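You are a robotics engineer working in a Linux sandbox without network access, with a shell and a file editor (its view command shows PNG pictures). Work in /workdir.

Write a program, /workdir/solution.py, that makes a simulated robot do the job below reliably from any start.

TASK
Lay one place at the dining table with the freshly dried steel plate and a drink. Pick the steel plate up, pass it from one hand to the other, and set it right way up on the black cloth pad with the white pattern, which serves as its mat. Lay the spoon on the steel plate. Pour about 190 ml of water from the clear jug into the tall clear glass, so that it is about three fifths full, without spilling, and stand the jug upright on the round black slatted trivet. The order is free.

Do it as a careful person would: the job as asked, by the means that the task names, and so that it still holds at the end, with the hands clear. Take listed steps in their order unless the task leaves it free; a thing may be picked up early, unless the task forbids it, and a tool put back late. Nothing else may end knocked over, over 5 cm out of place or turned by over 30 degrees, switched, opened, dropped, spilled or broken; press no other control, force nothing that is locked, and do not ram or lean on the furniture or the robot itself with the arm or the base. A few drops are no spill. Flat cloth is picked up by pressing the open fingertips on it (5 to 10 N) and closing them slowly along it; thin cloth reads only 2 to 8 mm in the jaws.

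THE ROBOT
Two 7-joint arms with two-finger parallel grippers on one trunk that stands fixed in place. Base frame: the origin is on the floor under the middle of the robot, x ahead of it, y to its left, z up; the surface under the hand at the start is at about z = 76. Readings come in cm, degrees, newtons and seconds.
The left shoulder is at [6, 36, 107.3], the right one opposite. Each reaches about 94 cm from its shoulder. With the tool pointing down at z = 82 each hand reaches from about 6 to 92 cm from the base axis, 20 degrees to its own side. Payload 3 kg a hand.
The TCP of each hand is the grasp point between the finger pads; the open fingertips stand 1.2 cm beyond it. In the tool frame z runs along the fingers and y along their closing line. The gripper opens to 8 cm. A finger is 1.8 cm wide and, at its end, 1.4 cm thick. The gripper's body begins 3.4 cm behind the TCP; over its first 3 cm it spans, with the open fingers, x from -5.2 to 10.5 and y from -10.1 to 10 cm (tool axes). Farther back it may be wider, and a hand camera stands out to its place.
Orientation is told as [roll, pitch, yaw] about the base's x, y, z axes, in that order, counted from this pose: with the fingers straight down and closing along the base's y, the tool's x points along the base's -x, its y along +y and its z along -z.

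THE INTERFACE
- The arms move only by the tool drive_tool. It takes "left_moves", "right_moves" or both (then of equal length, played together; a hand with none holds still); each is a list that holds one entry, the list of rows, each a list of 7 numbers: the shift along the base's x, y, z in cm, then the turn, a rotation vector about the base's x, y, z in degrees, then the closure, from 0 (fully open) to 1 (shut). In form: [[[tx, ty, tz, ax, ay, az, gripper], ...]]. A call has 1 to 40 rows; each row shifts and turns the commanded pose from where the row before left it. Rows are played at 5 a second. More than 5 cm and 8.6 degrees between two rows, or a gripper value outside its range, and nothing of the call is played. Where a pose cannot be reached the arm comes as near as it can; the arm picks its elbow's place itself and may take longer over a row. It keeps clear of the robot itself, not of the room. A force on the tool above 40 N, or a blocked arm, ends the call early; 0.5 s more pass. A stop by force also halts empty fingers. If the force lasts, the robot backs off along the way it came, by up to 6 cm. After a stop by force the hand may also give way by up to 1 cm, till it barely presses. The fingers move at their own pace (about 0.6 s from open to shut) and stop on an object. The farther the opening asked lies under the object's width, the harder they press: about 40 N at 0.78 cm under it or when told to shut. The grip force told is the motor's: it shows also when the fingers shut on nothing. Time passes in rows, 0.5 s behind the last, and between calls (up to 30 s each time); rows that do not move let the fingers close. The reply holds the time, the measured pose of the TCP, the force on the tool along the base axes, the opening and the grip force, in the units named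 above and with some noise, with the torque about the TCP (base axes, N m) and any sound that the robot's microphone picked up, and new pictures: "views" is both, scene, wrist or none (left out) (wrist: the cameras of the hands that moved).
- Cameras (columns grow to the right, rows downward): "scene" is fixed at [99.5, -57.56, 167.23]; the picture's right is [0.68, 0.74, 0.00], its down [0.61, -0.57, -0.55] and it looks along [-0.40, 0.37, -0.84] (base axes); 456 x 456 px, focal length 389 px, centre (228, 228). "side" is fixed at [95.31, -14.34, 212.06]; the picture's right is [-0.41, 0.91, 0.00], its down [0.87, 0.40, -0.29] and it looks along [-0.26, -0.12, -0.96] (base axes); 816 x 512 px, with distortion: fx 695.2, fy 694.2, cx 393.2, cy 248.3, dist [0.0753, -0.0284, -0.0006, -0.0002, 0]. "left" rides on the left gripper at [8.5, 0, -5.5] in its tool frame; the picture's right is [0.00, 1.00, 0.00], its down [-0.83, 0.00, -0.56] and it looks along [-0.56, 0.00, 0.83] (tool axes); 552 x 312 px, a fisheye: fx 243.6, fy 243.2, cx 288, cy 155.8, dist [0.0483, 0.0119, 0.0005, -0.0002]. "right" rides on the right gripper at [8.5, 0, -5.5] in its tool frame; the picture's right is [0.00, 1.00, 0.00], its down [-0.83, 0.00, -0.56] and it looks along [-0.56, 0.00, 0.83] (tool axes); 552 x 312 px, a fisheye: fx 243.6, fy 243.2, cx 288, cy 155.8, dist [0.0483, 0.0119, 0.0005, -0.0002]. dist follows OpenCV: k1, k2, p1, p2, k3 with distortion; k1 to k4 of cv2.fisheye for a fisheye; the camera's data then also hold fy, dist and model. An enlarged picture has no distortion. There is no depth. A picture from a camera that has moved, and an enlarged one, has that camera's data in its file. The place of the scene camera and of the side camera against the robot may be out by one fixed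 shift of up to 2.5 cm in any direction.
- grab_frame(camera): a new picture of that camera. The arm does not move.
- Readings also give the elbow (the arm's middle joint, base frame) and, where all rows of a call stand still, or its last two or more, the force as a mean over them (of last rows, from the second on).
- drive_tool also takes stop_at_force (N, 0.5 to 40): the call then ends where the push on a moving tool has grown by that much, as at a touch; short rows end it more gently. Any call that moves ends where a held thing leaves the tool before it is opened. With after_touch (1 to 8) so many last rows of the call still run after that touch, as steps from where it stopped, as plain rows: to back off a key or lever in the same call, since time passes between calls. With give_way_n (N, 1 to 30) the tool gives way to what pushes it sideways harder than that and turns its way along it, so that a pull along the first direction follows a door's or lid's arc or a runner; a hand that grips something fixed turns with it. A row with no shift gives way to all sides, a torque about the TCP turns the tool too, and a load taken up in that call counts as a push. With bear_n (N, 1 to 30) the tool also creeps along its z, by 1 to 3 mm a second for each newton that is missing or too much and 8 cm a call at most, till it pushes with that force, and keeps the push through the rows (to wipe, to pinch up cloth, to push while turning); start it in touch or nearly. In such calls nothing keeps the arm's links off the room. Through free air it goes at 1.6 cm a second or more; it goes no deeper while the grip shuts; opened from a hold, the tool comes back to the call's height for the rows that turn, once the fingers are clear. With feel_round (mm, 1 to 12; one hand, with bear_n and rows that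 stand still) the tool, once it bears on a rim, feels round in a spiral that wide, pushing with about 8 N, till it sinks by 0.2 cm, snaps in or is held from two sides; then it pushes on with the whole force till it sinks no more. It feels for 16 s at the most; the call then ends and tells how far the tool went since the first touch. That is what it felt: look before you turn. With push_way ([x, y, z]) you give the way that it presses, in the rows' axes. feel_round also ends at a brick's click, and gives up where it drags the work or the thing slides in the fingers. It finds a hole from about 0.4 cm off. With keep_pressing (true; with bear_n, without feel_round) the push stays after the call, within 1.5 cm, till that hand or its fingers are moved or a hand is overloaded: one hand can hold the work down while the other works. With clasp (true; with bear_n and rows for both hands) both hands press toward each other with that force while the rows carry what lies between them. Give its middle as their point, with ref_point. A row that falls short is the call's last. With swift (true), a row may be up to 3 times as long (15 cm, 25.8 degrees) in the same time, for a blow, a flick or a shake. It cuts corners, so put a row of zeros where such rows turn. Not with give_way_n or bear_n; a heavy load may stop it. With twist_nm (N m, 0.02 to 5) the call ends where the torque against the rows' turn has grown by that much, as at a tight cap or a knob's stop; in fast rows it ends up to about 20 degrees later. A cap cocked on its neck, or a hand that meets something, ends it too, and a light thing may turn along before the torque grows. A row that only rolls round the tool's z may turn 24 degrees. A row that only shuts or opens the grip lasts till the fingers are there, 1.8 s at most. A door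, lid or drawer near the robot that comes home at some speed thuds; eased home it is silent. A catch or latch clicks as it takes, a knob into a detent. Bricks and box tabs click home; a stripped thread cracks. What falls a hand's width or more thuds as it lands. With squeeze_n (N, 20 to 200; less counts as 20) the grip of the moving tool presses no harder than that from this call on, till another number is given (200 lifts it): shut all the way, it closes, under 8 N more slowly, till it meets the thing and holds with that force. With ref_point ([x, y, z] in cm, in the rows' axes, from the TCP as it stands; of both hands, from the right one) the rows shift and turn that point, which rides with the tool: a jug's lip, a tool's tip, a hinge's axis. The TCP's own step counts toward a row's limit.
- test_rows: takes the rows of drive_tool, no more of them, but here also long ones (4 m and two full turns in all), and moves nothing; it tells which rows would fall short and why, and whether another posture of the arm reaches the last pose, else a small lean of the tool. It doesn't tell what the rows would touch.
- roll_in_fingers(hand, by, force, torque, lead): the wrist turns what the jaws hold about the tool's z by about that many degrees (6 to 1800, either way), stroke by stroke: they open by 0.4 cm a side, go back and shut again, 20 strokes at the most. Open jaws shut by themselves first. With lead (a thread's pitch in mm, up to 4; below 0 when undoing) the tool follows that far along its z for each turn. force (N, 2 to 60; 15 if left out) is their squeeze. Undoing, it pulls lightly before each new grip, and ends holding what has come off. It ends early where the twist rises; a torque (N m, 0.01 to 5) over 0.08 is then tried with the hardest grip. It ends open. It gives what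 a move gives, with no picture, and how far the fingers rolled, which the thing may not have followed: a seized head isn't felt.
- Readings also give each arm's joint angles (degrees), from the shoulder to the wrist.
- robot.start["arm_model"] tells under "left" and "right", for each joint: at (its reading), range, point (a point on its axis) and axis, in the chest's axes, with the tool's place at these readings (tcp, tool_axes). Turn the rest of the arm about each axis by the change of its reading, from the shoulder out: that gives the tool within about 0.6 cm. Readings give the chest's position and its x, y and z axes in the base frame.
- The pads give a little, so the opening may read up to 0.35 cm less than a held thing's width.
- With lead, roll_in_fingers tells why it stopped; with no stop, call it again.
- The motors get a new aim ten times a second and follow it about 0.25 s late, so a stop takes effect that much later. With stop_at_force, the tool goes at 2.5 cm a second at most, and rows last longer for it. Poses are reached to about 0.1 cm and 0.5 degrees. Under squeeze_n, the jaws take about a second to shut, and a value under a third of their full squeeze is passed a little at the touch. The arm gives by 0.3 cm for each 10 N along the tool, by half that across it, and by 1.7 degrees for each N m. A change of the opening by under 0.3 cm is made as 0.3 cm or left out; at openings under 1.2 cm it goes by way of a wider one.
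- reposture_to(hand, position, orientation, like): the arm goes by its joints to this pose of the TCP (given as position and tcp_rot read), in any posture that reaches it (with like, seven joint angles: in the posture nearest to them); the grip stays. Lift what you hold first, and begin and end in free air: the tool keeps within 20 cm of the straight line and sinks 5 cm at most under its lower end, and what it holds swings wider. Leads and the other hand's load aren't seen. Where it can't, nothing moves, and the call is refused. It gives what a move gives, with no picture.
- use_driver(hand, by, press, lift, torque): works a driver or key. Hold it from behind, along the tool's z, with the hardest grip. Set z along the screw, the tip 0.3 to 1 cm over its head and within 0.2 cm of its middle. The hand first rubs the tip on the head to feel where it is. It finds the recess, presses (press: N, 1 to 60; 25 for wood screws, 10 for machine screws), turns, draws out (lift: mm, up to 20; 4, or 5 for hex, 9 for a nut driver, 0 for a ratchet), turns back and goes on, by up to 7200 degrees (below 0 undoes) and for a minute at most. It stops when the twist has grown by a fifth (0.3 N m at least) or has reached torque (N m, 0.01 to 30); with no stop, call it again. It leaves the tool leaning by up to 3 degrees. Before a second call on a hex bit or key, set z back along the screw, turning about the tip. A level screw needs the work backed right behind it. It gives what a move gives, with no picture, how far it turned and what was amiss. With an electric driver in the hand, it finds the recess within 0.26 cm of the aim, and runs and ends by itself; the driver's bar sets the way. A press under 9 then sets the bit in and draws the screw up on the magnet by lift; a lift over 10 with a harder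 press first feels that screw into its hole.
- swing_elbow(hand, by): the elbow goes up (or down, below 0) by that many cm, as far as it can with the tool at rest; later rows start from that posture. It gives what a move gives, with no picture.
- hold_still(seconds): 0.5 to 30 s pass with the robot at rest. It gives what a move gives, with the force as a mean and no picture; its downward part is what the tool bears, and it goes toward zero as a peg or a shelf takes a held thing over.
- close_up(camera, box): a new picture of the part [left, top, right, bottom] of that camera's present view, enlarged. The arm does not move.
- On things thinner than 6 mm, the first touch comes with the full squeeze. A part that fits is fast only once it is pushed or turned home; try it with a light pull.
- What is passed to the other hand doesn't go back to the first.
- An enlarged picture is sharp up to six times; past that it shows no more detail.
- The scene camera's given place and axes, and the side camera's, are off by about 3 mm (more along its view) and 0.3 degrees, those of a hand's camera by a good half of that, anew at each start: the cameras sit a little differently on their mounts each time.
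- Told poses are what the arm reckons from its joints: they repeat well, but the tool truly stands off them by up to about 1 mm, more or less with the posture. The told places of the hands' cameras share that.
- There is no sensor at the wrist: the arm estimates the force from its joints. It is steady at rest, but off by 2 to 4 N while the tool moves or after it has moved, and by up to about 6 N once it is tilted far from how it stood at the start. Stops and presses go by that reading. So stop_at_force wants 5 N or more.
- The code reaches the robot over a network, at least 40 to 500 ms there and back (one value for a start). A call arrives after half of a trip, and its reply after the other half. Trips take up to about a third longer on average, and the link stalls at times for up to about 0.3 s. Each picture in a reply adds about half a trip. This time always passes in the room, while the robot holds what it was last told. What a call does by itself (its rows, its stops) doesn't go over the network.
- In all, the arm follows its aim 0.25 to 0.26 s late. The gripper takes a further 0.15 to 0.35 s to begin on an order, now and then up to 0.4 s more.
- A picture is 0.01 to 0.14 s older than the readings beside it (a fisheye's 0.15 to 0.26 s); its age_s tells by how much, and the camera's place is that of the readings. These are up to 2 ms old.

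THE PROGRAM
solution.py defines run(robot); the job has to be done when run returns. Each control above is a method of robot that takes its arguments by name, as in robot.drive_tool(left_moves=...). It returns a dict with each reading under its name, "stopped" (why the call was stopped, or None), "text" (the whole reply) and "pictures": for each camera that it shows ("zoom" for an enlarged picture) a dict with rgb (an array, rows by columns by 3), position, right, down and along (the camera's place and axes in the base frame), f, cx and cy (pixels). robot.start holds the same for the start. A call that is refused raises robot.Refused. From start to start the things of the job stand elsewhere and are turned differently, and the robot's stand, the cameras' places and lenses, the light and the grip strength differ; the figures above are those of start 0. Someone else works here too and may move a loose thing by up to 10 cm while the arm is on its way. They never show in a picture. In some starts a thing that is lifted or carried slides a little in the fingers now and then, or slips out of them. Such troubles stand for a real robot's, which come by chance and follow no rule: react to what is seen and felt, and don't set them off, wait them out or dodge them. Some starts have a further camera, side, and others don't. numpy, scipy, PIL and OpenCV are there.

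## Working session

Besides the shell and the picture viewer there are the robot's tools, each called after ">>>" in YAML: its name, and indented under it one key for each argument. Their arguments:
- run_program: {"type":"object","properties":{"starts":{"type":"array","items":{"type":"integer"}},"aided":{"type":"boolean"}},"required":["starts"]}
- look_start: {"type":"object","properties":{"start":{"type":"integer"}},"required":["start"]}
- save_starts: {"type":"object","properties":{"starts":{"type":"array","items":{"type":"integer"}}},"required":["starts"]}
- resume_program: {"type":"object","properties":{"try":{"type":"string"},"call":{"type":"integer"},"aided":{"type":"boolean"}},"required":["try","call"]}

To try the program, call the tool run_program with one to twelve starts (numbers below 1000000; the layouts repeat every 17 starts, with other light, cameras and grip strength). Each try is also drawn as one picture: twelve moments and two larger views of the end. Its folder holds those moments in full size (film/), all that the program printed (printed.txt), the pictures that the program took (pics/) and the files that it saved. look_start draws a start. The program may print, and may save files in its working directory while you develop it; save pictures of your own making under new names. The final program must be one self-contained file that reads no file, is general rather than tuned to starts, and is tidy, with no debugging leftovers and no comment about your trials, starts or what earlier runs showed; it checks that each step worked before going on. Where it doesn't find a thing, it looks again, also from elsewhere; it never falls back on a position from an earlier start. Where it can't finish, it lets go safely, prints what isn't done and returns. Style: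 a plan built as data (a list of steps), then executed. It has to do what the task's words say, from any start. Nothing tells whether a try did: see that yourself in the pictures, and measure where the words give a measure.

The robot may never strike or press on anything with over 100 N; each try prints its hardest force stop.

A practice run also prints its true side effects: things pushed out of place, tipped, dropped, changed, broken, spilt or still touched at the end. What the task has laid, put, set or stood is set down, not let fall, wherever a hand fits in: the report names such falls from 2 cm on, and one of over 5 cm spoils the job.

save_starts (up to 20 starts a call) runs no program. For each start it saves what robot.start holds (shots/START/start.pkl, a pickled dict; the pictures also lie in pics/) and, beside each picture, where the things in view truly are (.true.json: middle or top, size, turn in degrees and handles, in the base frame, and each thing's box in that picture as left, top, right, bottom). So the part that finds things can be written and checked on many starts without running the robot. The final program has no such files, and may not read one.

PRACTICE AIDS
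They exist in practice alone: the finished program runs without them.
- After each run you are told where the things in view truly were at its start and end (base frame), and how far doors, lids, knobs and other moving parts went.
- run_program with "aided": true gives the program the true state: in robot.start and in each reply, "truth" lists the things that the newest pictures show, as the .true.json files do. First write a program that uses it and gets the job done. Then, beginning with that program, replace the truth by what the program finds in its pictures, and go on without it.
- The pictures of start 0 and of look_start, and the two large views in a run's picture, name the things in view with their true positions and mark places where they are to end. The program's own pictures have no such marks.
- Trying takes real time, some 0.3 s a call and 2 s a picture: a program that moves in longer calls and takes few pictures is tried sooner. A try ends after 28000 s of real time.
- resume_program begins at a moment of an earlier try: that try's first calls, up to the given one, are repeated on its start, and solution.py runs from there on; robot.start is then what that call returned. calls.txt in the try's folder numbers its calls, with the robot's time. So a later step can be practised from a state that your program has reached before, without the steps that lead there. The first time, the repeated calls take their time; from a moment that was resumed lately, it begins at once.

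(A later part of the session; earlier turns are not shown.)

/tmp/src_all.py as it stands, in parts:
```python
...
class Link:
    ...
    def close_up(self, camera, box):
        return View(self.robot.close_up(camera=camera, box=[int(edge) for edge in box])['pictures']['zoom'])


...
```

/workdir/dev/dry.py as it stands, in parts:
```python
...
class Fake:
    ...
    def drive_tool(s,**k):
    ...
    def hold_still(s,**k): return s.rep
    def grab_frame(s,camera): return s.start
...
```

View /workdir/runs/032_start109/film.png

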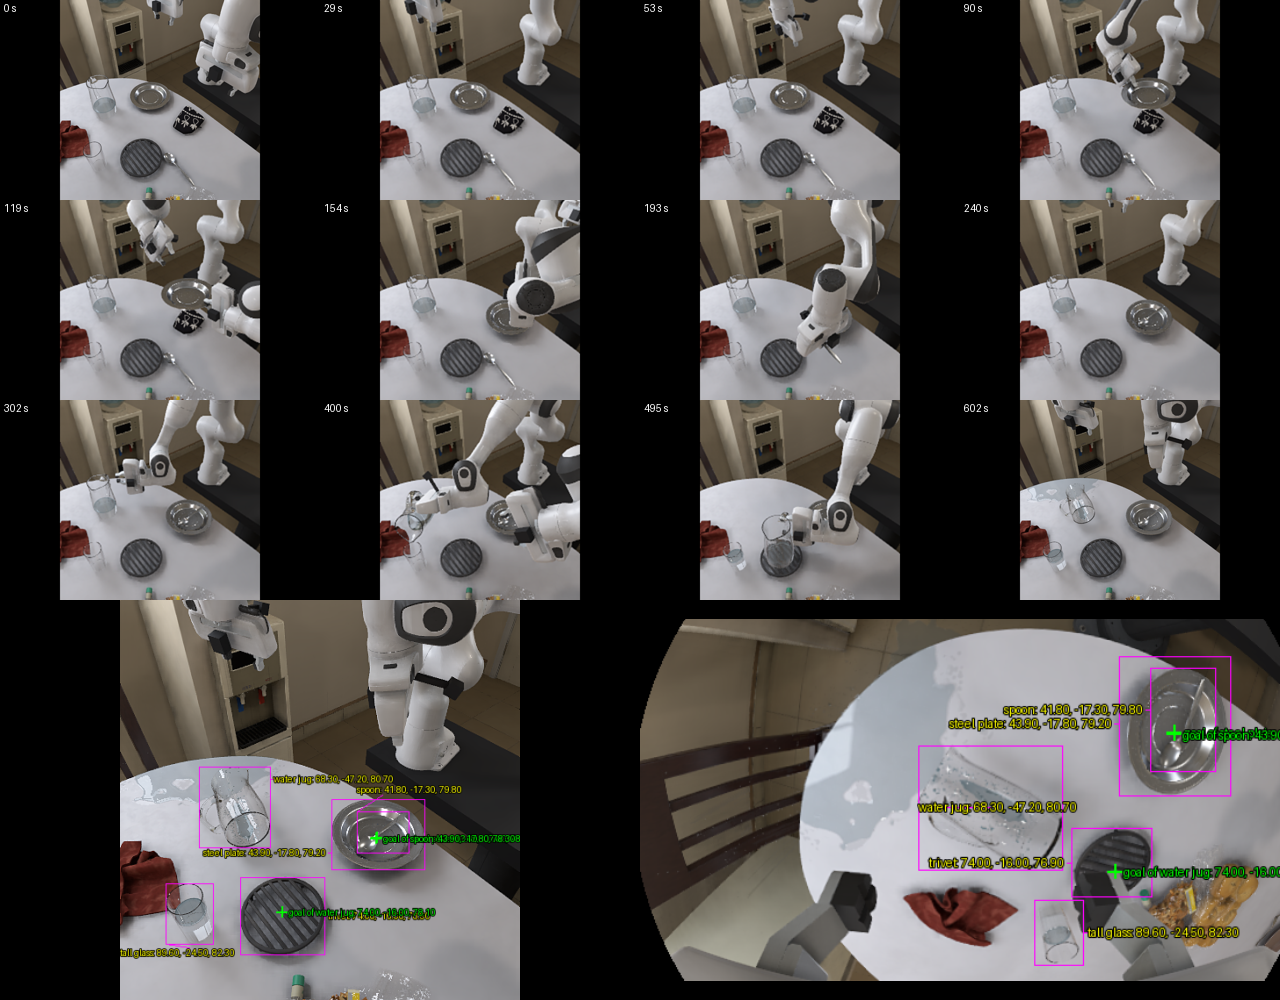

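```bash
cd /workdir; sed -n 280,302p runs/032_start109/calls.txt | cut -c1-400; cat dev/harness.py; ls runs/032_start109/film runs/032_start109/keep | head -80
```

```text
280 472.4 s reposture_to
281 473.5 s drive_tool
282 474.7 s hold_still
283 474.9 s close_up
284 478.3 s reposture_to
285 479.2 s drive_tool
286 485.4 s drive_tool
287 486.6 s hold_still
288 489.1 s drive_tool
289 490.3 s hold_still
290 491.2 s drive_tool
291 492.4 s hold_still
292 493.3 s drive_tool
293 494.5 s hold_still
294 496.6 s drive_tool
295 498.9 s drive_tool
296 500.8 s drive_tool
297 509.1 s drive_tool
298 511.9 s reposture_to
299 512.8 s drive_tool
300 516.9 s reposture_to
301 518.5 s drive_tool
302 519.8 s hold_still

# ---- dev harness: logs to log.txt, never feeds truth into the program
import os,sys,time as _t,pickle,functools,traceback
np.set_printoptions(suppress=True,precision=1,linewidth=200)
_N={'plate':'steel plate','trivet':'trivet','pad':'pot holder','jug':'water jug','glass':'tall glass','spoon':'spoon'}
_log=open('log.txt','w'); _T={}; _J=[None]; _K=[0]; _last={}; _bz={}
def L(*a): print('[%d]'%_K[0],*a,file=_log,flush=True)
class _R:
    def __init__(s,r): s._r=r; s.start=r.start; s.Refused=r.Refused; s._up(r.start)
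    def _up(s,rep):
        if _J[0] and 'left_position' in rep: _J[0].link.reply=rep
        for t in rep.get('truth') or []:
            o=_T.get(t['name']); _T[t['name']]=t
            n=[k for k in _N if _N[k]==t['name']]
            if n and o and _J[0] and n[0] not in _J[0].busy.values() and _bz.get(n[0])!=1 and gap(o['centre'],t['centre'])>1.5: L('!! MOVED',n[0],o['centre'],'->',t['centre'],t.get('yaw'),t.get('tilt'),rep['left_position'] if 'left_position' in rep else '',rep.get('right_position'))
            if n: _bz[n[0]]=0
            j=_J[0]
            for side,h in (j.held.items() if j and n else []):
                if h.name==n[0]:
                    F=j.arms[side].measured@h.frame; e=(carry(F,_CEN[h.name][None])[0]-t['centre'])@j.arms[side].measured[:3,:3]
                    if np.abs(e-_last.get((side,h.name),9)).max()>0.45: _last[side,h.name]=e; L('  held',h.name,side,'err(tool)',e,'w',j.arms[side].width,'tilt %.0f/%s yaw %.0f/%s'%(np.degrees(np.arccos(min(1,F[2,2]))),t.get('tilt'),bearing(F[:3,0]),t.get('yaw')))
    def __getattr__(s,k):
        f=getattr(s._r,k)
        def g(**kw):
            _K[0]+=1
            try: rep=f(**kw)
            except s.Refused as e: L('refused',k,str(e)[:200]); raise
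            s._up(rep)
            for b in (_J[0].busy.values() if _J[0] else []): _bz[b]=1
            if k=='test_rows' and 'fall short' in rep['text']: L('short',rep['text'][:200])
            if k!='test_rows':
                x=[l for l in rep['text'].split('\n') if l and not l.startswith(('left_','right_','time','chest','stops so far','hardest','picture','zoom','scene','left:','right:','truth')) and 'joints allow' not in l]
                if x and k not in('close_up','grab_frame'): L('  text',k,str(x)[:260])
            return rep
        return g
def tframe(n):
    o=_T.get(_N[n])
    if not o: return None
    return vec(*o['centre'])-(2.2*heading(o['yaw']) if n=='jug' and not o['tilt']>8 else 0),o.get('yaw',0),o.get('tilt',0)
def wrapf(cls,name,after):
    f=getattr(cls,name) if cls else globals()[name]
    @functools.wraps(f)
    def g(*a,**k):
        r=f(*a,**k); after(r,*a,**k); return r
    if cls: setattr(cls,name,g)
    else: globals()[name]=g
def _keep(tag,obj):
    os.makedirs('keep',exist_ok=True); pickle.dump(obj,open('keep/%03d_%s.pkl'%(_K[0],tag),'wb'))
def _vd(v): return {k:x for k,x in v.__dict__.items()}
def _m(r,name,view,*a,**k):
    _keep('measure',(name,_vd(view),a[0],r,dict(_T)))
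    t=tframe(name); L(' measure',name,'%.2f'%r[0],r[1][:3,3],'yaw %.0f'%bearing(r[1][:3,0]),'' if t is None else 'err %s yaw %.1f true z %.1f tilt %s'%((r[1][:3,3]-t[0])[:2],wrap(bearing(r[1][:3,0])-t[1]) if name in('jug','spoon') else 0,t[0][2],t[2]))
wrapf(None,'measure',_m)
_CEN={'plate':vec(0,0,1.35),'jug':vec(2.2,0,10.5),'spoon':vec(0,0,.8)}
def _rf(r,edges,frame,views,spread,*a,**k):
    if a:
        d=inverse(frame)@r[0]; L('  refine',np.round(r[1],2).tolist(),'shift',d[:3,3],'turn',Rotation.from_matrix(d[:3,:3]).as_rotvec(degrees=True)); _keep('refine',(edges,frame,[_vd(v) for v in views],r,dict(_T)))
wrapf(None,'refine',_rf)
def _h(r,job,arm,*a,**k):
    h=job.held[arm.side]; F=arm.measured@h.frame; o=_T.get(_N[h.name])
    L(' in hand',h.name,r,'w',arm.width,'' if not o else 'err %s tilt %.1f/%s yaw %.0f/%s'%(carry(F,_CEN[h.name][None])[0]-o['centre'],np.degrees(np.arccos(F[2,2])),o['tilt'],bearing(F[:3,0]),o['yaw']))
wrapf(Robot,'seen_in_hand',_h)
wrapf(Robot,'swing_in',lambda r,job,o,what: what.startswith(('look','rest','survey')) or L(' way',what,r.arm.side,r.tag,'merit %.1f of %d'%(r.merit,len(o)),np.degrees(r.arm.joints).round()))
wrapf(Arm,'grip',lambda r,arm,c,**k: L('  grip',arm.side,c,'w',r,'F',arm.link.reply[arm.side+'_gripper_force'],arm.force,'z %.1f'%arm.measured[2,3]))
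_lj=Job.lower_jug
def _l(job,o): L(' lower',o.tag,'merit %.1f'%o.merit); _lj(job,o)
Job.lower_jug=_l
def _w(r,glass,view,empty,*a,**k):
    j=_J[0]; a_=j.worker; F=a_.measured@j.held[a_.side].frame if a_.side in j.held else np.eye(4); _keep('water',(glass,_vd(view),_vd(empty))); (r or 0)<7 and F[2,2]>.35 and j.poured<7 or L(' water',r and round(r),'tilt %.1f/%s'%(np.degrees(np.arccos(F[2,2])),_T.get('water jug',{}).get('tilt')))
wrapf(None,'water_in',_w)
_init=Job.__init__
def _i(s,r): _init(s,r); _J[0]=s
Job.__init__=_i
def _step(f):
    @functools.wraps(f)
    def g(job,*a,**k):
        L('==',f.__name__,'t',job.link.reply['time'],'cpu %.0f'%_t.process_time())
        try: return f(job,*a,**k)
        except Trouble as e: L('TROUBLE',e); raise
    return g
PLAN=[_step(p) if callable(p) else p._replace(action=_step(p.action)) for p in PLAN]
_run=run
def run(robot):
    try: _run(_R(robot))
    finally: L('end t',_J[0].link.reply['time'],_T.get('tall glass'))
runs/032_start109/film:
00_0s.png
01_29s.png
02_53s.png
03_90s.png
04_119s.png
05_154s.png
06_193s.png
07_240s.png
08_302s.png
09_400s.png
10_495s.png
11_602s.png

runs/032_start109/keep:
024_measure.pkl
028_measure.pkl
032_measure.pkl
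036_measure.pkl
040_measure.pkl
047_refine.pkl
056_refine.pkl
059_refine.pkl
067_refine.pkl
078_measure.pkl
082_refine.pkl
097_measure.pkl
101_measure.pkl
108_measure.pkl
117_measure.pkl
128_refine.pkl
132_measure.pkl
136_measure.pkl
140_measure.pkl
148_refine.pkl
159_measure.pkl
167_refine.pkl
171_refine.pkl
179_measure.pkl
191_refine.pkl
194_refine.pkl
196_refine.pkl
202_water.pkl
206_water.pkl
210_water.pkl
214_water.pkl
218_water.pkl
222_water.pkl
226_water.pkl
230_water.pkl
234_water.pkl
238_water.pkl
242_water.pkl
246_water.pkl
250_water.pkl
254_water.pkl
258_water.pkl
262_water.pkl
265_water.pkl
272_measure.pkl
283_measure.pkl
303_measure.pkl
323_measure.pkl
327_measure.pkl
331_measure.pkl
351_measure.pkl
355_measure.pkl
359_measure.pkl
364_measure.pkl
366_refine.pkl
```

```bash
cd /workdir; for d in runs/03[0-2]_* runs/028_*; do echo $d; grep -A6 " lower " $d/log.txt | grep -E "lower|grip|MOVED" | cut -c1-150; done
```

```text
runs/030_start36
[328]  lower 215 merit 11.3
[335]   grip right 0.75 w 1.98 F 0.0 [ 0.8 -1.5  0.5] z 90.5
[338]   grip right 0 w 8.0 F 0.1 [ 0.9 -0.8  0.1] z 108.2
runs/030_start37
[507]  lower 220 merit 11.5
[518]   grip right 0.75 w 1.96 F 0.1 [-2.8 -0.3  0.4] z 90.4
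[521]   grip right 0 w 7.98 F 0.0 [-1.6  0.2 -0.5] z 108.2
runs/030_start45
[388]  lower 205 merit 11.0
[397]   grip right 0.75 w 1.95 F 0.0 [-1.8 -2.8  1.2] z 90.3
[400]   grip right 0 w 7.97 F 0.1 [-1.6 -3.7  0.2] z 108.2
runs/030_start49
[409]  lower 215 merit 7.7
[418]   grip right 0.75 w 1.96 F 0.0 [-1.2  1.5 -0.1] z 90.2
[421]   grip right 0 w 8.0 F 0.0 [-1.1  1.6 -1.8] z 108.2
runs/030_start68
[314]  lower 225 merit 11.4
[325]   grip right 0.75 w 2.0 F 0.0 [-1.  -1.3  0.8] z 90.4
[328]   grip right 0 w 7.99 F 0.0 [-1.7 -1.9  1.4] z 108.3
runs/031_start30
[313]  lower 235 merit 11.1
[322]   grip right 0.75 w 2.02 F 0.0 [-1.8  3.2 -1.9] z 90.3
[325]   grip right 0 w 7.92 F 0.0 [-0.7  2.7 -2.5] z 108.3
runs/031_start31
[355]  lower 145 merit 11.2
[362]   grip right 0.75 w 1.95 F 0.0 [1.3 1.3 1.3] z 90.5
[365]   grip right 0 w 7.97 F 0.0 [1.9 2.8 1.1] z 108.2
runs/031_start41
[309]  lower 215 merit 11.4
[316]   grip right 0.75 w 2.03 F 0.0 [-2.7  0.4 -1.5] z 90.5
[319]   grip right 0 w 8.0 F 0.0 [-3.2  1.  -1.4] z 108.2
runs/031_start43
[307]  lower 215 merit 11.4
[312] !! MOVED spoon [74.3, -9.1, 78.1] -> [71.4, -8.4, 76.8] -122.0 0 [39.94, 29.97, 120.0] [73.53, -19.55, 90.78]
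[312]   grip right 0.75 w 2.03 F 0.0 [ 0.7  0.1 -2.9] z 90.8
[315]   grip right 0 w 8.0 F 0.0 [ 0.3 -0.7 -2.4] z 108.1
runs/031_start54
[394]  lower 220 merit 11.4
[403]   grip right 0.75 w 1.95 F 0.0 [-1.2  1.4  0.8] z 90.4
[406]   grip right 0 w 8.0 F 0.1 [-0.8  1.2 -1.3] z 108.2
runs/032_start100
[311]  lower 215 merit 7.7
[320]   grip right 0.75 w 2.06 F 0.0 [2.  0.5 0.4] z 90.3
[323]   grip right 0 w 7.97 F 0.1 [ 2.   1.  -0.8] z 108.2
runs/032_start101
[307]  lower 215 merit 11.4
[316]   grip right 0.75 w 1.95 F 0.0 [ 3.  -0.5  3. ] z 90.1
[319]   grip right 0 w 8.0 F 0.1 [ 3.2 -0.4  1.8] z 108.1
runs/032_start102
[288]  lower 225 merit 11.3
[301]   grip right 0.75 w 2.05 F 0.1 [-0.6  3.   4.7] z 90.2
[304]   grip right 0 w 8.0 F 0.1 [0.5 3.6 4. ] z 108.3
runs/032_start103
[297]  lower 225 merit 9.9
[308]   grip right 0.75 w 2.04 F 0.1 [-2.9  0.2 -3.2] z 90.3
[311]   grip right 0 w 7.98 F 0.0 [-4.3  0.7  0.6] z 108.2
runs/032_start104
[311]  lower 215 merit 11.3
[320]   grip right 0.75 w 1.94 F 0.0 [-2.7 -1.   6. ] z 90.3
[323]   grip right 0 w 7.96 F 0.1 [-2.2 -1.9  3. ] z 108.1
runs/032_start105
[289]  lower 220 merit 11.4
[296]   grip right 0.75 w 1.98 F 0.1 [-1.4 -0.   2.4] z 90.5
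[299]   grip right 0 w 7.94 F 0.1 [-0.4  1.1  2.8] z 108.2
runs/032_start106
[297]  lower 195 merit 11.4
[306]   grip right 0.75 w 1.99 F 0.1 [-1.4 -0.4  1.7] z 90.3
[309]   grip right 0 w 8.01 F 0.1 [-1.1 -0.1 -0.8] z 108.2
runs/032_start107
[289]  lower 185 merit 5.4
[298]   grip right 0.75 w 1.96 F 0.0 [3.2 2.4 1.1] z 90.4
[301]   grip right 0 w 7.96 F 0.0 [ 3.4  3.3 -1.1] z 108.2
runs/032_start108
[267]  lower 185 merit 7.2
[278]   grip right 0.75 w 2.11 F 5.5 [-2.9 -3.8 -6.7] z 90.0
[281]   grip right 0 w 8.0 F 0.1 [-1.8 -2.8  0.1] z 108.1
runs/032_start109
[285]  lower 215 merit 11.5
[294]   grip right 0.75 w 2.24 F 5.8 [ -0.9  -0.2 -10.6] z 90.1
[295] !! MOVED jug [72.3, -17.3, 90.3] -> [69.7, -14.3, 88.3] -146.0 0 [39.99, 30.01, 120.02] [65.7, -16.44, 90.17]
[297]   grip right 0 w 1.82 F 0.1 [ -0.6   0.6 -14.1] z 107.7
[298] !! MOVED jug [68.9, -15.3, 102.3] -> [38.1, -51.8, 117.6] -178.0 88 [40.05, 29.91, 119.97] [33.88, -54.04, 119.54]
[300] !! MOVED jug [38.3, -51.7, 118.2] -> [68.3, -47.2, 80.7] -15.0 94 [40.02, 29.94, 119.98] [72.07, -16.47, 118.98]
runs/032_start110
[290]  lower 195 merit 10.0
[299]   grip right 0.75 w 2.05 F 0.1 [ 1.1 -2.4  1.3] z 90.3
[302]   grip right 0 w 7.96 F 0.1 [ 1.  -2.2  1.4] z 108.2
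runs/032_start111
[309]  lower 215 merit 11.4
[320]   grip right 0.75 w 2.04 F 0.1 [ 1.7 -0.2  2.5] z 90.1
[323]   grip right 0 w 8.0 F 0.1 [ 0.4 -0.9  2.5] z 108.2
runs/028_start18
[290]  lower 230 merit 10.0
[297]   grip right 0.75 w 2.03 F 0.1 [0.  0.1 1.8] z 90.3
[300]   grip right 0 w 7.95 F 0.0 [ 1.3 -0.   1.7] z 108.2
runs/028_start19
[291]  lower 215 merit 11.3
[300]   grip right 0.75 w 2.01 F 0.0 [1.2 0.4 0.8] z 90.3
[303]   grip right 0 w 7.99 F 0.0 [0.  1.  1.7] z 108.2
runs/028_start20
[291]  lower 220 merit 11.4
[300]   grip right 0.75 w 2.02 F 0.0 [3.4 3.9 6.3] z 90.4
[303]   grip right 0 w 7.97 F 0.0 [3.5 3.7 7.1] z 108.2
runs/028_start21
[277]  lower 190 merit 11.4
[286]   grip right 0.75 w 1.96 F 0.1 [ 3.9  0.1 -2.8] z 90.3
[289]   grip right 0 w 8.01 F 0.0 [ 3.9 -0.1 -2.9] z 108.2
runs/028_start22
[291]  lower 185 merit 6.1
[300]   grip right 0.75 w 2.0 F 0.1 [-1.9 -1.9  0.4] z 90.4
[303]   grip right 0 w 8.0 F 0.1 [-0.1 -2.  -0.8] z 108.1
runs/028_start24
[293]  lower 215 merit 11.4
[302]   grip right 0.75 w 1.95 F 0.0 [ 1.2 -1.1  2.4] z 90.3
[305]   grip right 0 w 8.0 F 0.0 [ 3.4 -1.7  2.1] z 108.2
runs/028_start26
[286]  lower 215 merit 11.4
[293]   grip right 0.75 w 2.0 F 0.1 [ 1.2  2.8 -0.5] z 90.3
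[296]   grip right 0 w 7.95 F 0.1 [ 1.5  3.4 -2.1] z 108.1
runs/028_start27
[272]  lower 175 merit 11.3
[281]   grip right 0.75 w 1.96 F 0.2 [1.3 2.1 1.6] z 90.4
[284]   grip right 0 w 7.98 F 0.1 [ 2.6  3.3 -0.3] z 108.2
```

```bash
cd /workdir; cp solution.py /tmp/sol_harness.py; cat > solution.py <<'EOF'
import numpy as np
def show(tag, r):
    j=[t for t in r.get('truth') or [] if t['name']=='water jug']
    print(tag, 't', r['time'], 'pos', r['right_position'], 'w', r['right_gripper_width'], 'Fg', r['right_gripper_force'], 'F', r.get('right_mean force') or r['right_contact_force'], 'T', r['right_torque'], j and (j[0]['centre'], j[0]['yaw'], j[0]['tilt']), r['stopped'], 'heard' in r['text'])
def run(robot):
    show('start', robot.start)
    show('hold', robot.hold_still(seconds=0.5))
    show('close', robot.drive_tool(right_moves=[[[0,0,0,0,0,0,0.75]]*4], squeeze_n=200))
    for i in range(10):
        show('hold', robot.hold_still(seconds=0.5))
    robot.grab_frame(camera='right')
    robot.close_up(camera='right', box=[170,130,410,310])
EOF
```

```text
(no output)
```

>>> resume_program:
  try: "032_start109"
  call: 293
  aided: true

```text
start 109: the program ran to its end; ended at 511 s after 14 calls; force stops 0; side effects: none; picture: runs/033_start109/film.png
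truly, at the start (base frame, cm): steel plate middle [48.2, -43.8, 77.4], turned 87.0 degrees; pot holder middle [43.5, -17.9, 76.9]; spoon middle [65.0, -2.0, 76.8], turned -90.0 degrees; water jug middle [73.0, -52.4, 86.5], turned -90.0 degrees; tall glass middle [89.6, -24.5, 82.3], turned 56.0 degrees; trivet middle [74.0, -16.0, 76.9], turned -90.0 degrees
truly, at the end (base frame, cm): steel plate middle [43.9, -17.8, 79.2], turned 56.0 degrees; pot holder middle [43.5, -17.9, 76.9]; spoon middle [41.8, -17.3, 79.8], turned 0.0 degrees; water jug middle [72.3, -17.3, 88.3], turned -145.0 degrees; tall glass middle [89.6, -24.5, 82.3], turned 56.0 degrees; trivet middle [74.0, -16.0, 76.9], turned -90.0 degrees; lid middle [79.9, -2.6, 77.1], turned -44.0 degrees; toothpick tube middle [81.3, -1.1, 77.1], turned -44.0 degrees; bag of snacks middle [84.6, 10.4, 79.2]; red cloth middle [95.8, -45.1, 77.3], its own corners [[90.7, -32.0, 76.3], [88.1, -46.9, 76.6], [90.1, -54.3, 78.3], [101.6, -34.9, 78.1]], 51% lying open
start t 494.5 pos [68.51, -19.63, 90.35] w 6.65 Fg 0.1 F [0.21, -0.56, -0.63] T [-0.09, 0.38, -0.34] ([72.5, -17.3, 88.3], -145.0, 1) None False
hold t 495.7 pos [68.51, -19.63, 90.35] w 6.65 Fg 0.0 F [0.27, -0.73, 0.7] T [-0.14, 0.37, -0.35] ([72.5, -17.3, 88.3], -145.0, 1) None False
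close t 497.8 pos [68.43, -19.54, 90.29] w 2.03 Fg 0.0 F [-0.78, -0.06, -2.37] T [-0.02, -0.23, -0.12] ([72.3, -17.3, 88.3], -145.0, 0) None False
hold t 499.0 pos [68.43, -19.54, 90.3] w 2.03 Fg 0.1 F [-1.4, -0.09, -2.49] T [-0.01, -0.23, -0.12] ([72.3, -17.3, 88.3], -145.0, 0) None False
hold t 500.2 pos [68.43, -19.54, 90.3] w 2.03 Fg 0.0 F [-1.39, -0.09, -2.49] T [-0.02, -0.23, -0.11] ([72.3, -17.3, 88.3], -145.0, 0) None False
hold t 501.4 pos [68.43, -19.54, 90.3] w 2.03 Fg 0.1 F [-1.39, -0.09, -2.48] T [-0.01, -0.23, -0.11] ([72.3, -17.3, 88.3], -145.0, 0) None False
hold t 502.6 pos [68.43, -19.54, 90.3] w 2.03 Fg 0.1 F [-1.38, -0.08, -2.48] T [0.01, -0.23, -0.13] ([72.3, -17.3, 88.3], -145.0, 0) None False
hold t 503.8 pos [68.43, -19.54, 90.3] w 2.03 Fg 0.1 F [-1.38, -0.07, -2.48] T [-0.01, -0.24, -0.12] ([72.3, -17.3, 88.3], -145.0, 0) None False
hold t 505.1 pos [68.43, -19.54, 90.3] w 2.03 Fg 0.0 F [-1.37, -0.08, -2.48] T [-0.02, -0.21, -0.11] ([72.3, -17.3, 88.3], -145.0, 0) None False
hold t 506.2 pos [68.43, -19.54, 90.3] w 2.03 Fg 0.0 F [-1.38, -0.09, -2.48] T [-0.03, -0.22, -0.11] ([72.3, -17.3, 88.3], -145.0, 0) None False
hold t 507.5 pos [68.43, -19.54, 90.3] w 2.03 Fg 0.1 F [-1.39, -0.08, -2.47] T [-0.01, -0.22, -0.12] ([72.3, -17.3, 88.3], -145.0, 0) None False
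hold t 508.7 pos [68.43, -19.54, 90.3] w 2.03 Fg 0.1 F [-1.4, -0.07, -2.46] T [-0.01, -0.23, -0.11] ([72.3, -17.3, 88.3], -145.0, 0) None False
hold t 509.9 pos [68.43, -19.54, 90.3] w 2.03 Fg 0.0 F [-1.38, -0.07, -2.46] T [-0.03, -0.24, -0.11] ([72.3, -17.3, 88.3], -145.0, 0) None False
```

```bash
cd /workdir; sed -i "/show('hold', robot.hold_still(seconds=0.5))/{x;s/^/x/;/^x$/{x;d};x}" solution.py; cat solution.py
```

```text
import numpy as np
def show(tag, r):
    j=[t for t in r.get('truth') or [] if t['name']=='water jug']
    print(tag, 't', r['time'], 'pos', r['right_position'], 'w', r['right_gripper_width'], 'Fg', r['right_gripper_force'], 'F', r.get('right_mean force') or r['right_contact_force'], 'T', r['right_torque'], j and (j[0]['centre'], j[0]['yaw'], j[0]['tilt']), r['stopped'], 'heard' in r['text'])
def run(robot):
    show('start', robot.start)
    show('close', robot.drive_tool(right_moves=[[[0,0,0,0,0,0,0.75]]*4], squeeze_n=200))
    for i in range(10):
        show('hold', robot.hold_still(seconds=0.5))
    robot.grab_frame(camera='right')
    robot.close_up(camera='right', box=[170,130,410,310])
```

>>> resume_program:
  try: "032_start109"
  call: 293
  aided: true

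```text
start 109: the program ran to its end; ended at 509 s after 13 calls; force stops 0; side effects: none; picture: runs/034_start109/film.png
truly, at the start (base frame, cm): steel plate middle [48.2, -43.8, 77.4], turned 87.0 degrees; pot holder middle [43.5, -17.9, 76.9]; spoon middle [65.0, -2.0, 76.8], turned -90.0 degrees; water jug middle [73.0, -52.4, 86.5], turned -90.0 degrees; tall glass middle [89.6, -24.5, 82.3], turned 56.0 degrees; trivet middle [74.0, -16.0, 76.9], turned -90.0 degrees
truly, at the end (base frame, cm): steel plate middle [43.9, -17.8, 79.2], turned 56.0 degrees; spoon middle [41.8, -17.3, 79.8], turned 0.0 degrees; water jug middle [72.6, -17.6, 88.3], turned -149.0 degrees; tall glass middle [89.6, -24.5, 82.3], turned 56.0 degrees; trivet middle [74.0, -16.0, 76.9], turned -90.0 degrees; lid middle [79.9, -2.6, 77.1], turned -44.0 degrees; toothpick tube middle [81.3, -1.1, 77.1], turned -44.0 degrees; bag of snacks middle [84.6, 10.4, 79.2]; red cloth middle [95.8, -45.1, 77.3], its own corners [[90.7, -32.0, 76.3], [88.1, -46.9, 76.6], [90.1, -54.3, 78.3], [101.6, -34.9, 78.1]], 51% lying open
start t 494.5 pos [68.51, -19.63, 90.35] w 6.65 Fg 0.1 F [0.21, -0.56, -0.63] T [-0.09, 0.38, -0.34] ([72.5, -17.3, 88.3], -145.0, 1) None False
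close t 496.6 pos [68.47, -19.52, 90.1] w 2.24 Fg 5.5 F [-0.95, -0.23, -10.56] T [-0.44, 0.31, -0.08] ([72.3, -17.3, 90.3], -145.0, 0) None False
hold t 497.8 pos [68.5, -19.53, 90.21] w 2.06 Fg 0.2 F [-1.83, 0.08, -14.51] T [-0.28, -0.42, -0.02] ([72.3, -17.3, 89.9], -145.0, 0) None False
hold t 499.0 pos [68.46, -19.56, 90.32] w 2.03 Fg 0.0 F [-1.09, -0.75, -3.14] T [0.08, -0.35, -0.11] ([72.6, -17.6, 88.3], -149.0, 0) None False
hold t 500.2 pos [68.46, -19.56, 90.32] w 2.03 Fg 0.1 F [-0.86, -0.84, -3.01] T [0.07, -0.34, -0.1] ([72.6, -17.6, 88.3], -149.0, 0) None False
hold t 501.4 pos [68.46, -19.56, 90.32] w 2.03 Fg 0.1 F [-0.86, -0.83, -2.99] T [0.08, -0.34, -0.1] ([72.6, -17.6, 88.3], -149.0, 0) None False
hold t 502.6 pos [68.46, -19.56, 90.32] w 2.03 Fg 0.1 F [-0.85, -0.83, -2.99] T [0.1, -0.33, -0.12] ([72.6, -17.6, 88.3], -149.0, 0) None False
hold t 503.8 pos [68.46, -19.56, 90.32] w 2.03 Fg 0.1 F [-0.85, -0.81, -2.99] T [0.08, -0.35, -0.11] ([72.6, -17.6, 88.3], -149.0, 0) None False
hold t 505.1 pos [68.46, -19.56, 90.32] w 2.03 Fg 0.0 F [-0.84, -0.82, -2.99] T [0.07, -0.32, -0.11] ([72.6, -17.6, 88.3], -149.0, 0) None False
hold t 506.2 pos [68.46, -19.56, 90.32] w 2.03 Fg 0.1 F [-0.85, -0.84, -2.99] T [0.06, -0.33, -0.11] ([72.6, -17.6, 88.3], -149.0, 0) None False
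hold t 507.5 pos [68.46, -19.56, 90.32] w 2.03 Fg 0.1 F [-0.86, -0.83, -2.98] T [0.08, -0.33, -0.11] ([72.6, -17.6, 88.3], -149.0, 0) None False
hold t 508.7 pos [68.46, -19.56, 90.32] w 2.03 Fg 0.2 F [-0.87, -0.82, -2.97] T [0.08, -0.33, -0.11] ([72.6, -17.6, 88.3], -149.0, 0) None False
```

```bash
cd /workdir; cat > solution.py <<'EOF'
import numpy as np
def show(tag, r):
    j=[t for t in r.get('truth') or [] if t['name']=='water jug']
    print(tag, 't', r['time'], 'z', r['right_position'][2], 'w', r['right_gripper_width'], 'Fg', r['right_gripper_force'], 'F', r.get('right_mean force') or r['right_contact_force'], 'T', r['right_torque'], j and (j[0]['centre'], j[0]['yaw'], j[0]['tilt']), r['stopped'] or '', 'heard' in r['text'] or '')
def run(robot):
    def dz(d,g,n=1): return robot.drive_tool(right_moves=[[[0,0,d/n,0,0,0,g]]*n])
    def grip(g): return robot.drive_tool(right_moves=[[[0,0,0,0,0,0,g]]*4], squeeze_n=200)
    show('start', robot.start)
    for g in (0.25,0.35,0.5,0.75):
        show('close %g'%g, grip(g))
    for deep in (0,0.2,0.4,0.6):
      for steps in ((0.75,),(0.25,0.35,0.75)):
        print('--- deep',deep,steps)
        show('open',grip(0))
        show('up',dz(2.3,0,5)); show('hold',robot.hold_still(seconds=0.5))
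        show('down',dz(-2.3-deep,0,8))
        for g in steps: show('close %g'%g, grip(g))
        show('hold',robot.hold_still(seconds=3))
        dz(deep,0.75)
EOF
```

```text
(no output)
```

>>> resume_program:
  try: "032_start109"
  call: 293
  aided: true

```text
start 109: the program ran to its end; ended at 665 s after 68 calls; force stops 0; side effects: none; picture: runs/035_start109/film.png
truly, at the start (base frame, cm): steel plate middle [48.2, -43.8, 77.4], turned 87.0 degrees; pot holder middle [43.5, -17.9, 76.9]; spoon middle [65.0, -2.0, 76.8], turned -90.0 degrees; water jug middle [73.0, -52.4, 86.5], turned -90.0 degrees; tall glass middle [89.6, -24.5, 82.3], turned 56.0 degrees; trivet middle [74.0, -16.0, 76.9], turned -90.0 degrees
truly, at the end (base frame, cm): steel plate middle [43.9, -17.8, 79.2], turned 56.0 degrees; spoon middle [41.8, -17.3, 79.8], turned 0.0 degrees; water jug middle [72.3, -17.0, 88.3], turned -143.0 degrees; tall glass middle [89.6, -24.5, 82.3], turned 56.0 degrees; trivet middle [74.0, -16.0, 76.9], turned -90.0 degrees; lid middle [79.9, -2.6, 77.1], turned -44.0 degrees; toothpick tube middle [81.3, -1.1, 77.1], turned -44.0 degrees; bag of snacks middle [84.6, 10.4, 79.2]; red cloth middle [95.8, -45.1, 77.3], its own corners [[90.7, -32.0, 76.3], [88.1, -46.9, 76.6], [90.1, -54.3, 78.3], [101.6, -34.9, 78.1]], 51% lying open
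.0 z 92.4 w 6.58 Fg 0.1 F [0.6, 1.7, -14.7] T [-0.46, 0.22, -0.48] ([72.2, -17.1, 90.3], -143.0, 1)  
hold t 612.2 z 92.41 w 6.58 Fg 0.0 F [0.7, 1.19, -15.28] T [-0.48, 0.2, -0.42] ([72.2, -17.1, 90.3], -143.0, 1)  
down t 614.5 z 90.32 w 6.58 Fg 0.0 F [-1.9, -1.2, 7.3] T [-0.09, 0.3, -0.19] ([72.4, -17.1, 88.3], -144.0, 0)  
close 0.25 t 616.4 z 90.01 w 5.95 Fg 0.0 F [-0.99, -0.28, 2.22] T [0.07, 0.01, -0.28] ([72.4, -17.1, 88.3], -143.0, 0)  
close 0.35 t 618.1 z 89.88 w 5.18 Fg 0.3 F [-0.23, -0.87, -2.57] T [-0.16, -0.23, -0.33] ([72.2, -17.0, 88.3], -143.0, 0)  
close 0.75 t 620.0 z 89.87 w 1.96 Fg 0.1 F [0.65, -0.86, -3.55] T [-0.14, -0.27, -0.33] ([72.2, -17.0, 88.3], -143.0, 0)  
hold t 623.7 z 89.88 w 1.96 Fg 0.0 F [0.83, -0.81, -3.48] T [-0.14, -0.26, -0.31] ([72.2, -17.0, 88.3], -143.0, 0)  
--- deep 0.6 (0.75,)
open t 631.0 z 90.32 w 6.61 Fg 0.0 F [-0.23, 0.62, -2.08] T [-0.39, -0.08, -0.24] ([72.3, -17.0, 88.3], -143.0, 0)  
up t 632.7 z 92.31 w 6.61 Fg 0.0 F [-1.5, 0.8, -14.7] T [-0.46, 0.17, -0.16] ([72.2, -17.1, 90.2], -143.0, 0)  
hold t 633.9 z 92.32 w 6.61 Fg 0.1 F [-1.39, 0.82, -14.75] T [-0.46, 0.19, -0.17] ([72.2, -17.1, 90.2], -143.0, 0)  
down t 636.2 z 90.35 w 6.61 Fg 0.1 F [-2.8, -1.4, 9.8] T [0.02, 0.35, -0.21] ([72.3, -17.0, 88.3], -143.0, 0)  
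close 0.75 t 638.7 z 89.64 w 1.99 Fg 0.1 F [-1.24, 1.51, -0.82] T [-0.03, -0.24, -0.41] ([72.1, -17.2, 88.3], -143.0, 0)  
hold t 642.4 z 89.64 w 1.99 Fg 0.0 F [-0.59, 1.7, -3.41] T [-0.04, -0.24, -0.41] ([72.1, -17.2, 88.3], -143.0, 0)  
--- deep 0.6 (0.25, 0.35, 0.75)
open t 649.6 z 90.32 w 6.61 Fg 0.1 F [-0.14, -0.07, -0.3] T [-0.17, 0.1, -0.22] ([72.3, -17.0, 88.3], -143.0, 0)  
up t 651.3 z 92.43 w 6.61 Fg 0.1 F [-0.2, -0.1, -13.1] T [-0.48, 0.51, -0.27] ([72.3, -17.1, 90.3], -143.0, 1)  
hold t 652.5 z 92.43 w 6.61 Fg 0.0 F [-0.18, -0.04, -13.09] T [-0.48, 0.51, -0.28] ([72.3, -17.1, 90.3], -143.0, 1)  
down t 654.9 z 90.36 w 6.65 Fg 0.1 F [-4.2, -1.2, 8.5] T [-0.03, 0.63, -0.1] ([72.3, -17.1, 88.3], -143.0, 0)  
close 0.25 t 656.8 z 89.98 w 5.88 Fg 0.1 F [-3.06, -0.59, 2.72] T [-0.51, 0.2, -0.05] ([72.3, -17.0, 88.3], -143.0, 0)  
close 0.35 t 658.5 z 89.7 w 5.18 Fg 0.0 F [-1.12, -0.29, -1.61] T [-0.1, -0.32, -0.33] ([72.3, -17.0, 88.3], -143.0, 0)  
close 0.75 t 660.4 z 89.7 w 1.99 Fg 0.0 F [-0.13, 0.24, -3.38] T [-0.09, -0.33, -0.33] ([72.3, -17.0, 88.3], -143.0, 0)  
hold t 664.1 z 89.7 w 1.99 Fg 0.1 F [-0.1, 0.3, -3.44] T [-0.09, -0.34, -0.33] ([72.3, -17.0, 88.3], -143.0, 0)
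```

```bash
cd /workdir; cut -c1-150 runs/035_start109/printed.txt | head -52
```

```text
start t 494.5 z 90.35 w 6.65 Fg 0.1 F [0.21, -0.56, -0.63] T [-0.09, 0.38, -0.34] ([72.5, -17.3, 88.3], -145.0, 1)  
close 0.25 t 496.4 z 90.09 w 5.84 Fg 5.5 F [-0.94, -0.88, -9.33] T [-0.31, 0.36, -0.06] ([72.4, -17.2, 88.5], -145.0, 0)  
close 0.35 t 498.3 z 90.36 w 5.25 Fg 0.2 F [-2.13, -1.1, -10.36] T [-0.07, -0.36, -0.05] ([72.5, -17.3, 88.3], -146.0, 0)  
close 0.5 t 500.2 z 90.28 w 4.06 Fg 0.0 F [-0.8, 0.66, -4.08] T [-0.05, -0.2, -0.17] ([72.5, -17.3, 88.3], -146.0, 0)  
close 0.75 t 502.2 z 90.28 w 2.06 Fg 0.0 F [-0.47, 1.05, -4.03] T [-0.07, -0.2, -0.18] ([72.5, -17.3, 88.3], -146.0, 0)  
--- deep 0 (0.75,)
open t 508.5 z 90.31 w 6.54 Fg 0.1 F [0.15, 1.45, -1.72] T [-0.35, -0.32, -0.36] ([72.5, -17.3, 88.3], -145.0, 0)  
up t 510.2 z 92.35 w 6.54 Fg 0.0 F [-0.6, -0.3, -14.7] T [-0.44, 0.33, -0.13] ([72.5, -17.3, 90.3], -145.0, 1)  
hold t 511.4 z 92.35 w 6.54 Fg 0.0 F [-0.55, -0.26, -14.65] T [-0.45, 0.33, -0.14] ([72.5, -17.3, 90.3], -145.0, 1)  
down t 513.7 z 90.32 w 6.58 Fg 0.0 F [0.6, 0.9, -6.5] T [-0.1, 0.14, -0.27] ([72.5, -17.3, 88.3], -145.0, 0)  
close 0.75 t 516.0 z 90.27 w 1.96 Fg 0.1 F [0.06, 0.64, -3.8] T [-0.19, -0.18, -0.25] ([72.5, -17.3, 88.3], -145.0, 0)  
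hold t 519.7 z 90.27 w 1.96 Fg 0.1 F [0.07, 0.33, -3.98] T [-0.19, -0.18, -0.26] ([72.5, -17.3, 88.3], -145.0, 0)  
--- deep 0 (0.25, 0.35, 0.75)
open t 526.9 z 90.31 w 6.54 Fg 0.1 F [-0.8, -0.35, -1.66] T [0.01, 0.09, -0.13] ([72.5, -17.3, 88.3], -145.0, 0)  
up t 528.6 z 92.33 w 6.54 Fg 0.2 F [0.3, 1.5, -15.0] T [-0.42, 0.16, -0.37] ([72.5, -17.3, 90.2], -145.0, 1)  
hold t 529.9 z 92.35 w 6.54 Fg 0.1 F [0.16, 1.6, -14.85] T [-0.41, 0.18, -0.36] ([72.5, -17.3, 90.3], -145.0, 1)  
down t 532.3 z 90.33 w 6.58 Fg 0.1 F [0.1, -1.1, -1.4] T [-0.17, 0.24, -0.04] ([72.6, -17.3, 88.3], -145.0, 0)  
close 0.25 t 534.8 z 90.3 w 6.05 Fg 0.0 F [-1.06, -0.04, -3.16] T [-0.13, -0.28, -0.38] ([72.4, -17.2, 88.3], -145.0, 0)  
close 0.35 t 536.7 z 90.3 w 5.14 Fg 0.1 F [-0.83, 0.37, -3.77] T [-0.12, -0.28, -0.37] ([72.4, -17.2, 88.3], -145.0, 0)  
close 0.75 t 538.6 z 90.26 w 1.96 Fg 0.0 F [-0.2, 0.9, -3.88] T [-0.19, -0.46, -0.27] ([72.4, -17.2, 88.3], -145.0, 0)  
hold t 542.3 z 90.26 w 1.96 Fg 0.1 F [-0.05, 0.95, -3.99] T [-0.21, -0.46, -0.27] ([72.4, -17.2, 88.3], -145.0, 0)  
--- deep 0.2 (0.75,)
open t 549.5 z 90.32 w 6.58 Fg 0.0 F [0.11, 0.8, 0.5] T [-0.4, -0.21, -0.24] ([72.4, -17.2, 88.3], -144.0, 0)  
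up t 551.2 z 92.29 w 6.58 Fg 0.0 F [-1.0, -0.1, -14.4] T [-0.45, 0.36, -0.22] ([72.4, -17.3, 90.2], -144.0, 1)  
hold t 552.4 z 92.29 w 6.58 Fg 0.1 F [-1.08, -0.23, -14.32] T [-0.47, 0.37, -0.21] ([72.4, -17.3, 90.2], -144.0, 1)  
down t 554.7 z 90.34 w 6.61 Fg 0.0 F [-2.2, 0.5, 0.4] T [-0.58, -0.1, -0.27] ([72.5, -17.2, 88.3], -144.0, 0)  
close 0.75 t 557.2 z 90.09 w 2.03 Fg 0.0 F [-0.05, 0.42, -1.87] T [0.1, -0.17, -0.25] ([72.4, -17.2, 88.3], -144.0, 0)  
hold t 561.0 z 90.09 w 2.03 Fg 0.0 F [0.46, 0.34, -2.09] T [0.09, -0.19, -0.26] ([72.4, -17.2, 88.3], -144.0, 0)  
--- deep 0.2 (0.25, 0.35, 0.75)
open t 568.2 z 90.32 w 6.54 Fg 0.0 F [-0.49, -0.19, -1.51] T [-0.14, -0.12, -0.29] ([72.4, -17.1, 88.3], -144.0, 0)  
up t 569.9 z 92.35 w 6.54 Fg 0.0 F [-0.9, -0.2, -14.0] T [-0.45, 0.37, -0.3] ([72.4, -17.2, 90.3], -144.0, 1)  
hold t 571.1 z 92.36 w 6.54 Fg 0.1 F [-0.89, -0.11, -13.86] T [-0.43, 0.37, -0.29] ([72.4, -17.2, 90.3], -144.0, 1)  
down t 573.4 z 90.32 w 6.58 Fg 0.1 F [-2.0, 2.3, -3.0] T [-0.58, -0.28, -0.21] ([72.5, -17.2, 88.3], -144.0, 0)  
close 0.25 t 575.8 z 90.16 w 6.05 Fg 0.0 F [-1.02, 0.06, -2.81] T [-0.14, -0.26, -0.18] ([72.3, -17.1, 88.3], -144.0, 0)  
close 0.35 t 577.7 z 90.14 w 5.14 Fg 0.0 F [-1.9, -0.13, -3.59] T [-0.15, -0.27, -0.2] ([72.2, -17.1, 88.3], -144.0, 0)  
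close 0.75 t 579.6 z 90.14 w 2.03 Fg 0.0 F [-1.07, 0.48, -3.34] T [-0.12, -0.31, -0.2] ([72.2, -17.1, 88.3], -144.0, 0)  
hold t 583.4 z 90.14 w 2.03 Fg 0.1 F [-0.94, 0.66, -3.47] T [-0.12, -0.33, -0.19] ([72.2, -17.1, 88.3], -144.0, 0)  
--- deep 0.4 (0.75,)
open t 590.6 z 90.34 w 6.61 Fg 0.0 F [-1.53, 0.22, -0.84] T [-0.23, -0.11, -0.06] ([72.3, -17.0, 88.3], -144.0, 0)  
up t 592.3 z 92.39 w 6.61 Fg 0.0 F [-1.4, 0.7, -13.4] T [-0.41, 0.36, -0.23] ([72.2, -17.1, 90.3], -144.0, 1)  
hold t 593.5 z 92.4 w 6.61 Fg 0.0 F [-1.36, 0.72, -13.45] T [-0.41, 0.36, -0.25] ([72.3, -17.1, 90.3], -144.0, 1)  
down t 595.8 z 90.35 w 6.61 Fg 0.0 F [-4.2, -0.6, 2.6] T [-0.55, 0.32, -0.21] ([72.3, -17.1, 88.3], -144.0, 0)  
close 0.75 t 598.3 z 89.89 w 1.99 Fg 0.0 F [-0.81, 0.27, -1.15] T [0.04, -0.27, -0.36] ([72.3, -17.1, 88.3], -144.0, 0)  
hold t 602.0 z 89.9 w 1.99 Fg 0.0 F [0.41, 0.76, -2.12] T [0.06, -0.27, -0.36] ([72.3, -17.1, 88.3], -144.0, 0)  
--- deep 0.4 (0.25, 0.35, 0.75)
open t 609.3 z 90.33 w 6.58 Fg 0.1 F [0.04, -0.08, -2.02] T [-0.45, -0.24, -0.04] ([72.4, -17.0, 88.3], -143.0, 0)  
up t 611.0 z 92.4 w 6.58 Fg 0.1 F [0.6, 1.7, -14.7] T [-0.46, 0.22, -0.48] ([72.2, -17.1, 90.3], -143.0, 1)  
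hold t 612.2 z 92.41 w 6.58 Fg 0.0 F [0.7, 1.19, -15.28] T [-0.48, 0.2, -0.42] ([72.2, -17.1, 90.3], -143.0, 1)  
down t 614.5 z 90.32 w 6.58 Fg 0.0 F [-1.9, -1.2, 7.3] T [-0.09, 0.3, -0.19] ([72.4, -17.1, 88.3], -144.0, 0)  
close 0.25 t 616.4 z 90.01 w 5.95 Fg 0.0 F [-0.99, -0.28, 2.22] T [0.07, 0.01, -0.28] ([72.4, -17.1, 88.3], -143.0, 0)  
close 0.35 t 618.1 z 89.88 w 5.18 Fg 0.3 F [-0.23, -0.87, -2.57] T [-0.16, -0.23, -0.33] ([72.2, -17.0, 88.3], -143.0, 0)  
close 0.75 t 620.0 z 89.87 w 1.96 Fg 0.1 F [0.65, -0.86, -3.55] T [-0.14, -0.27, -0.33] ([72.2, -17.0, 88.3], -143.0, 0)  
```

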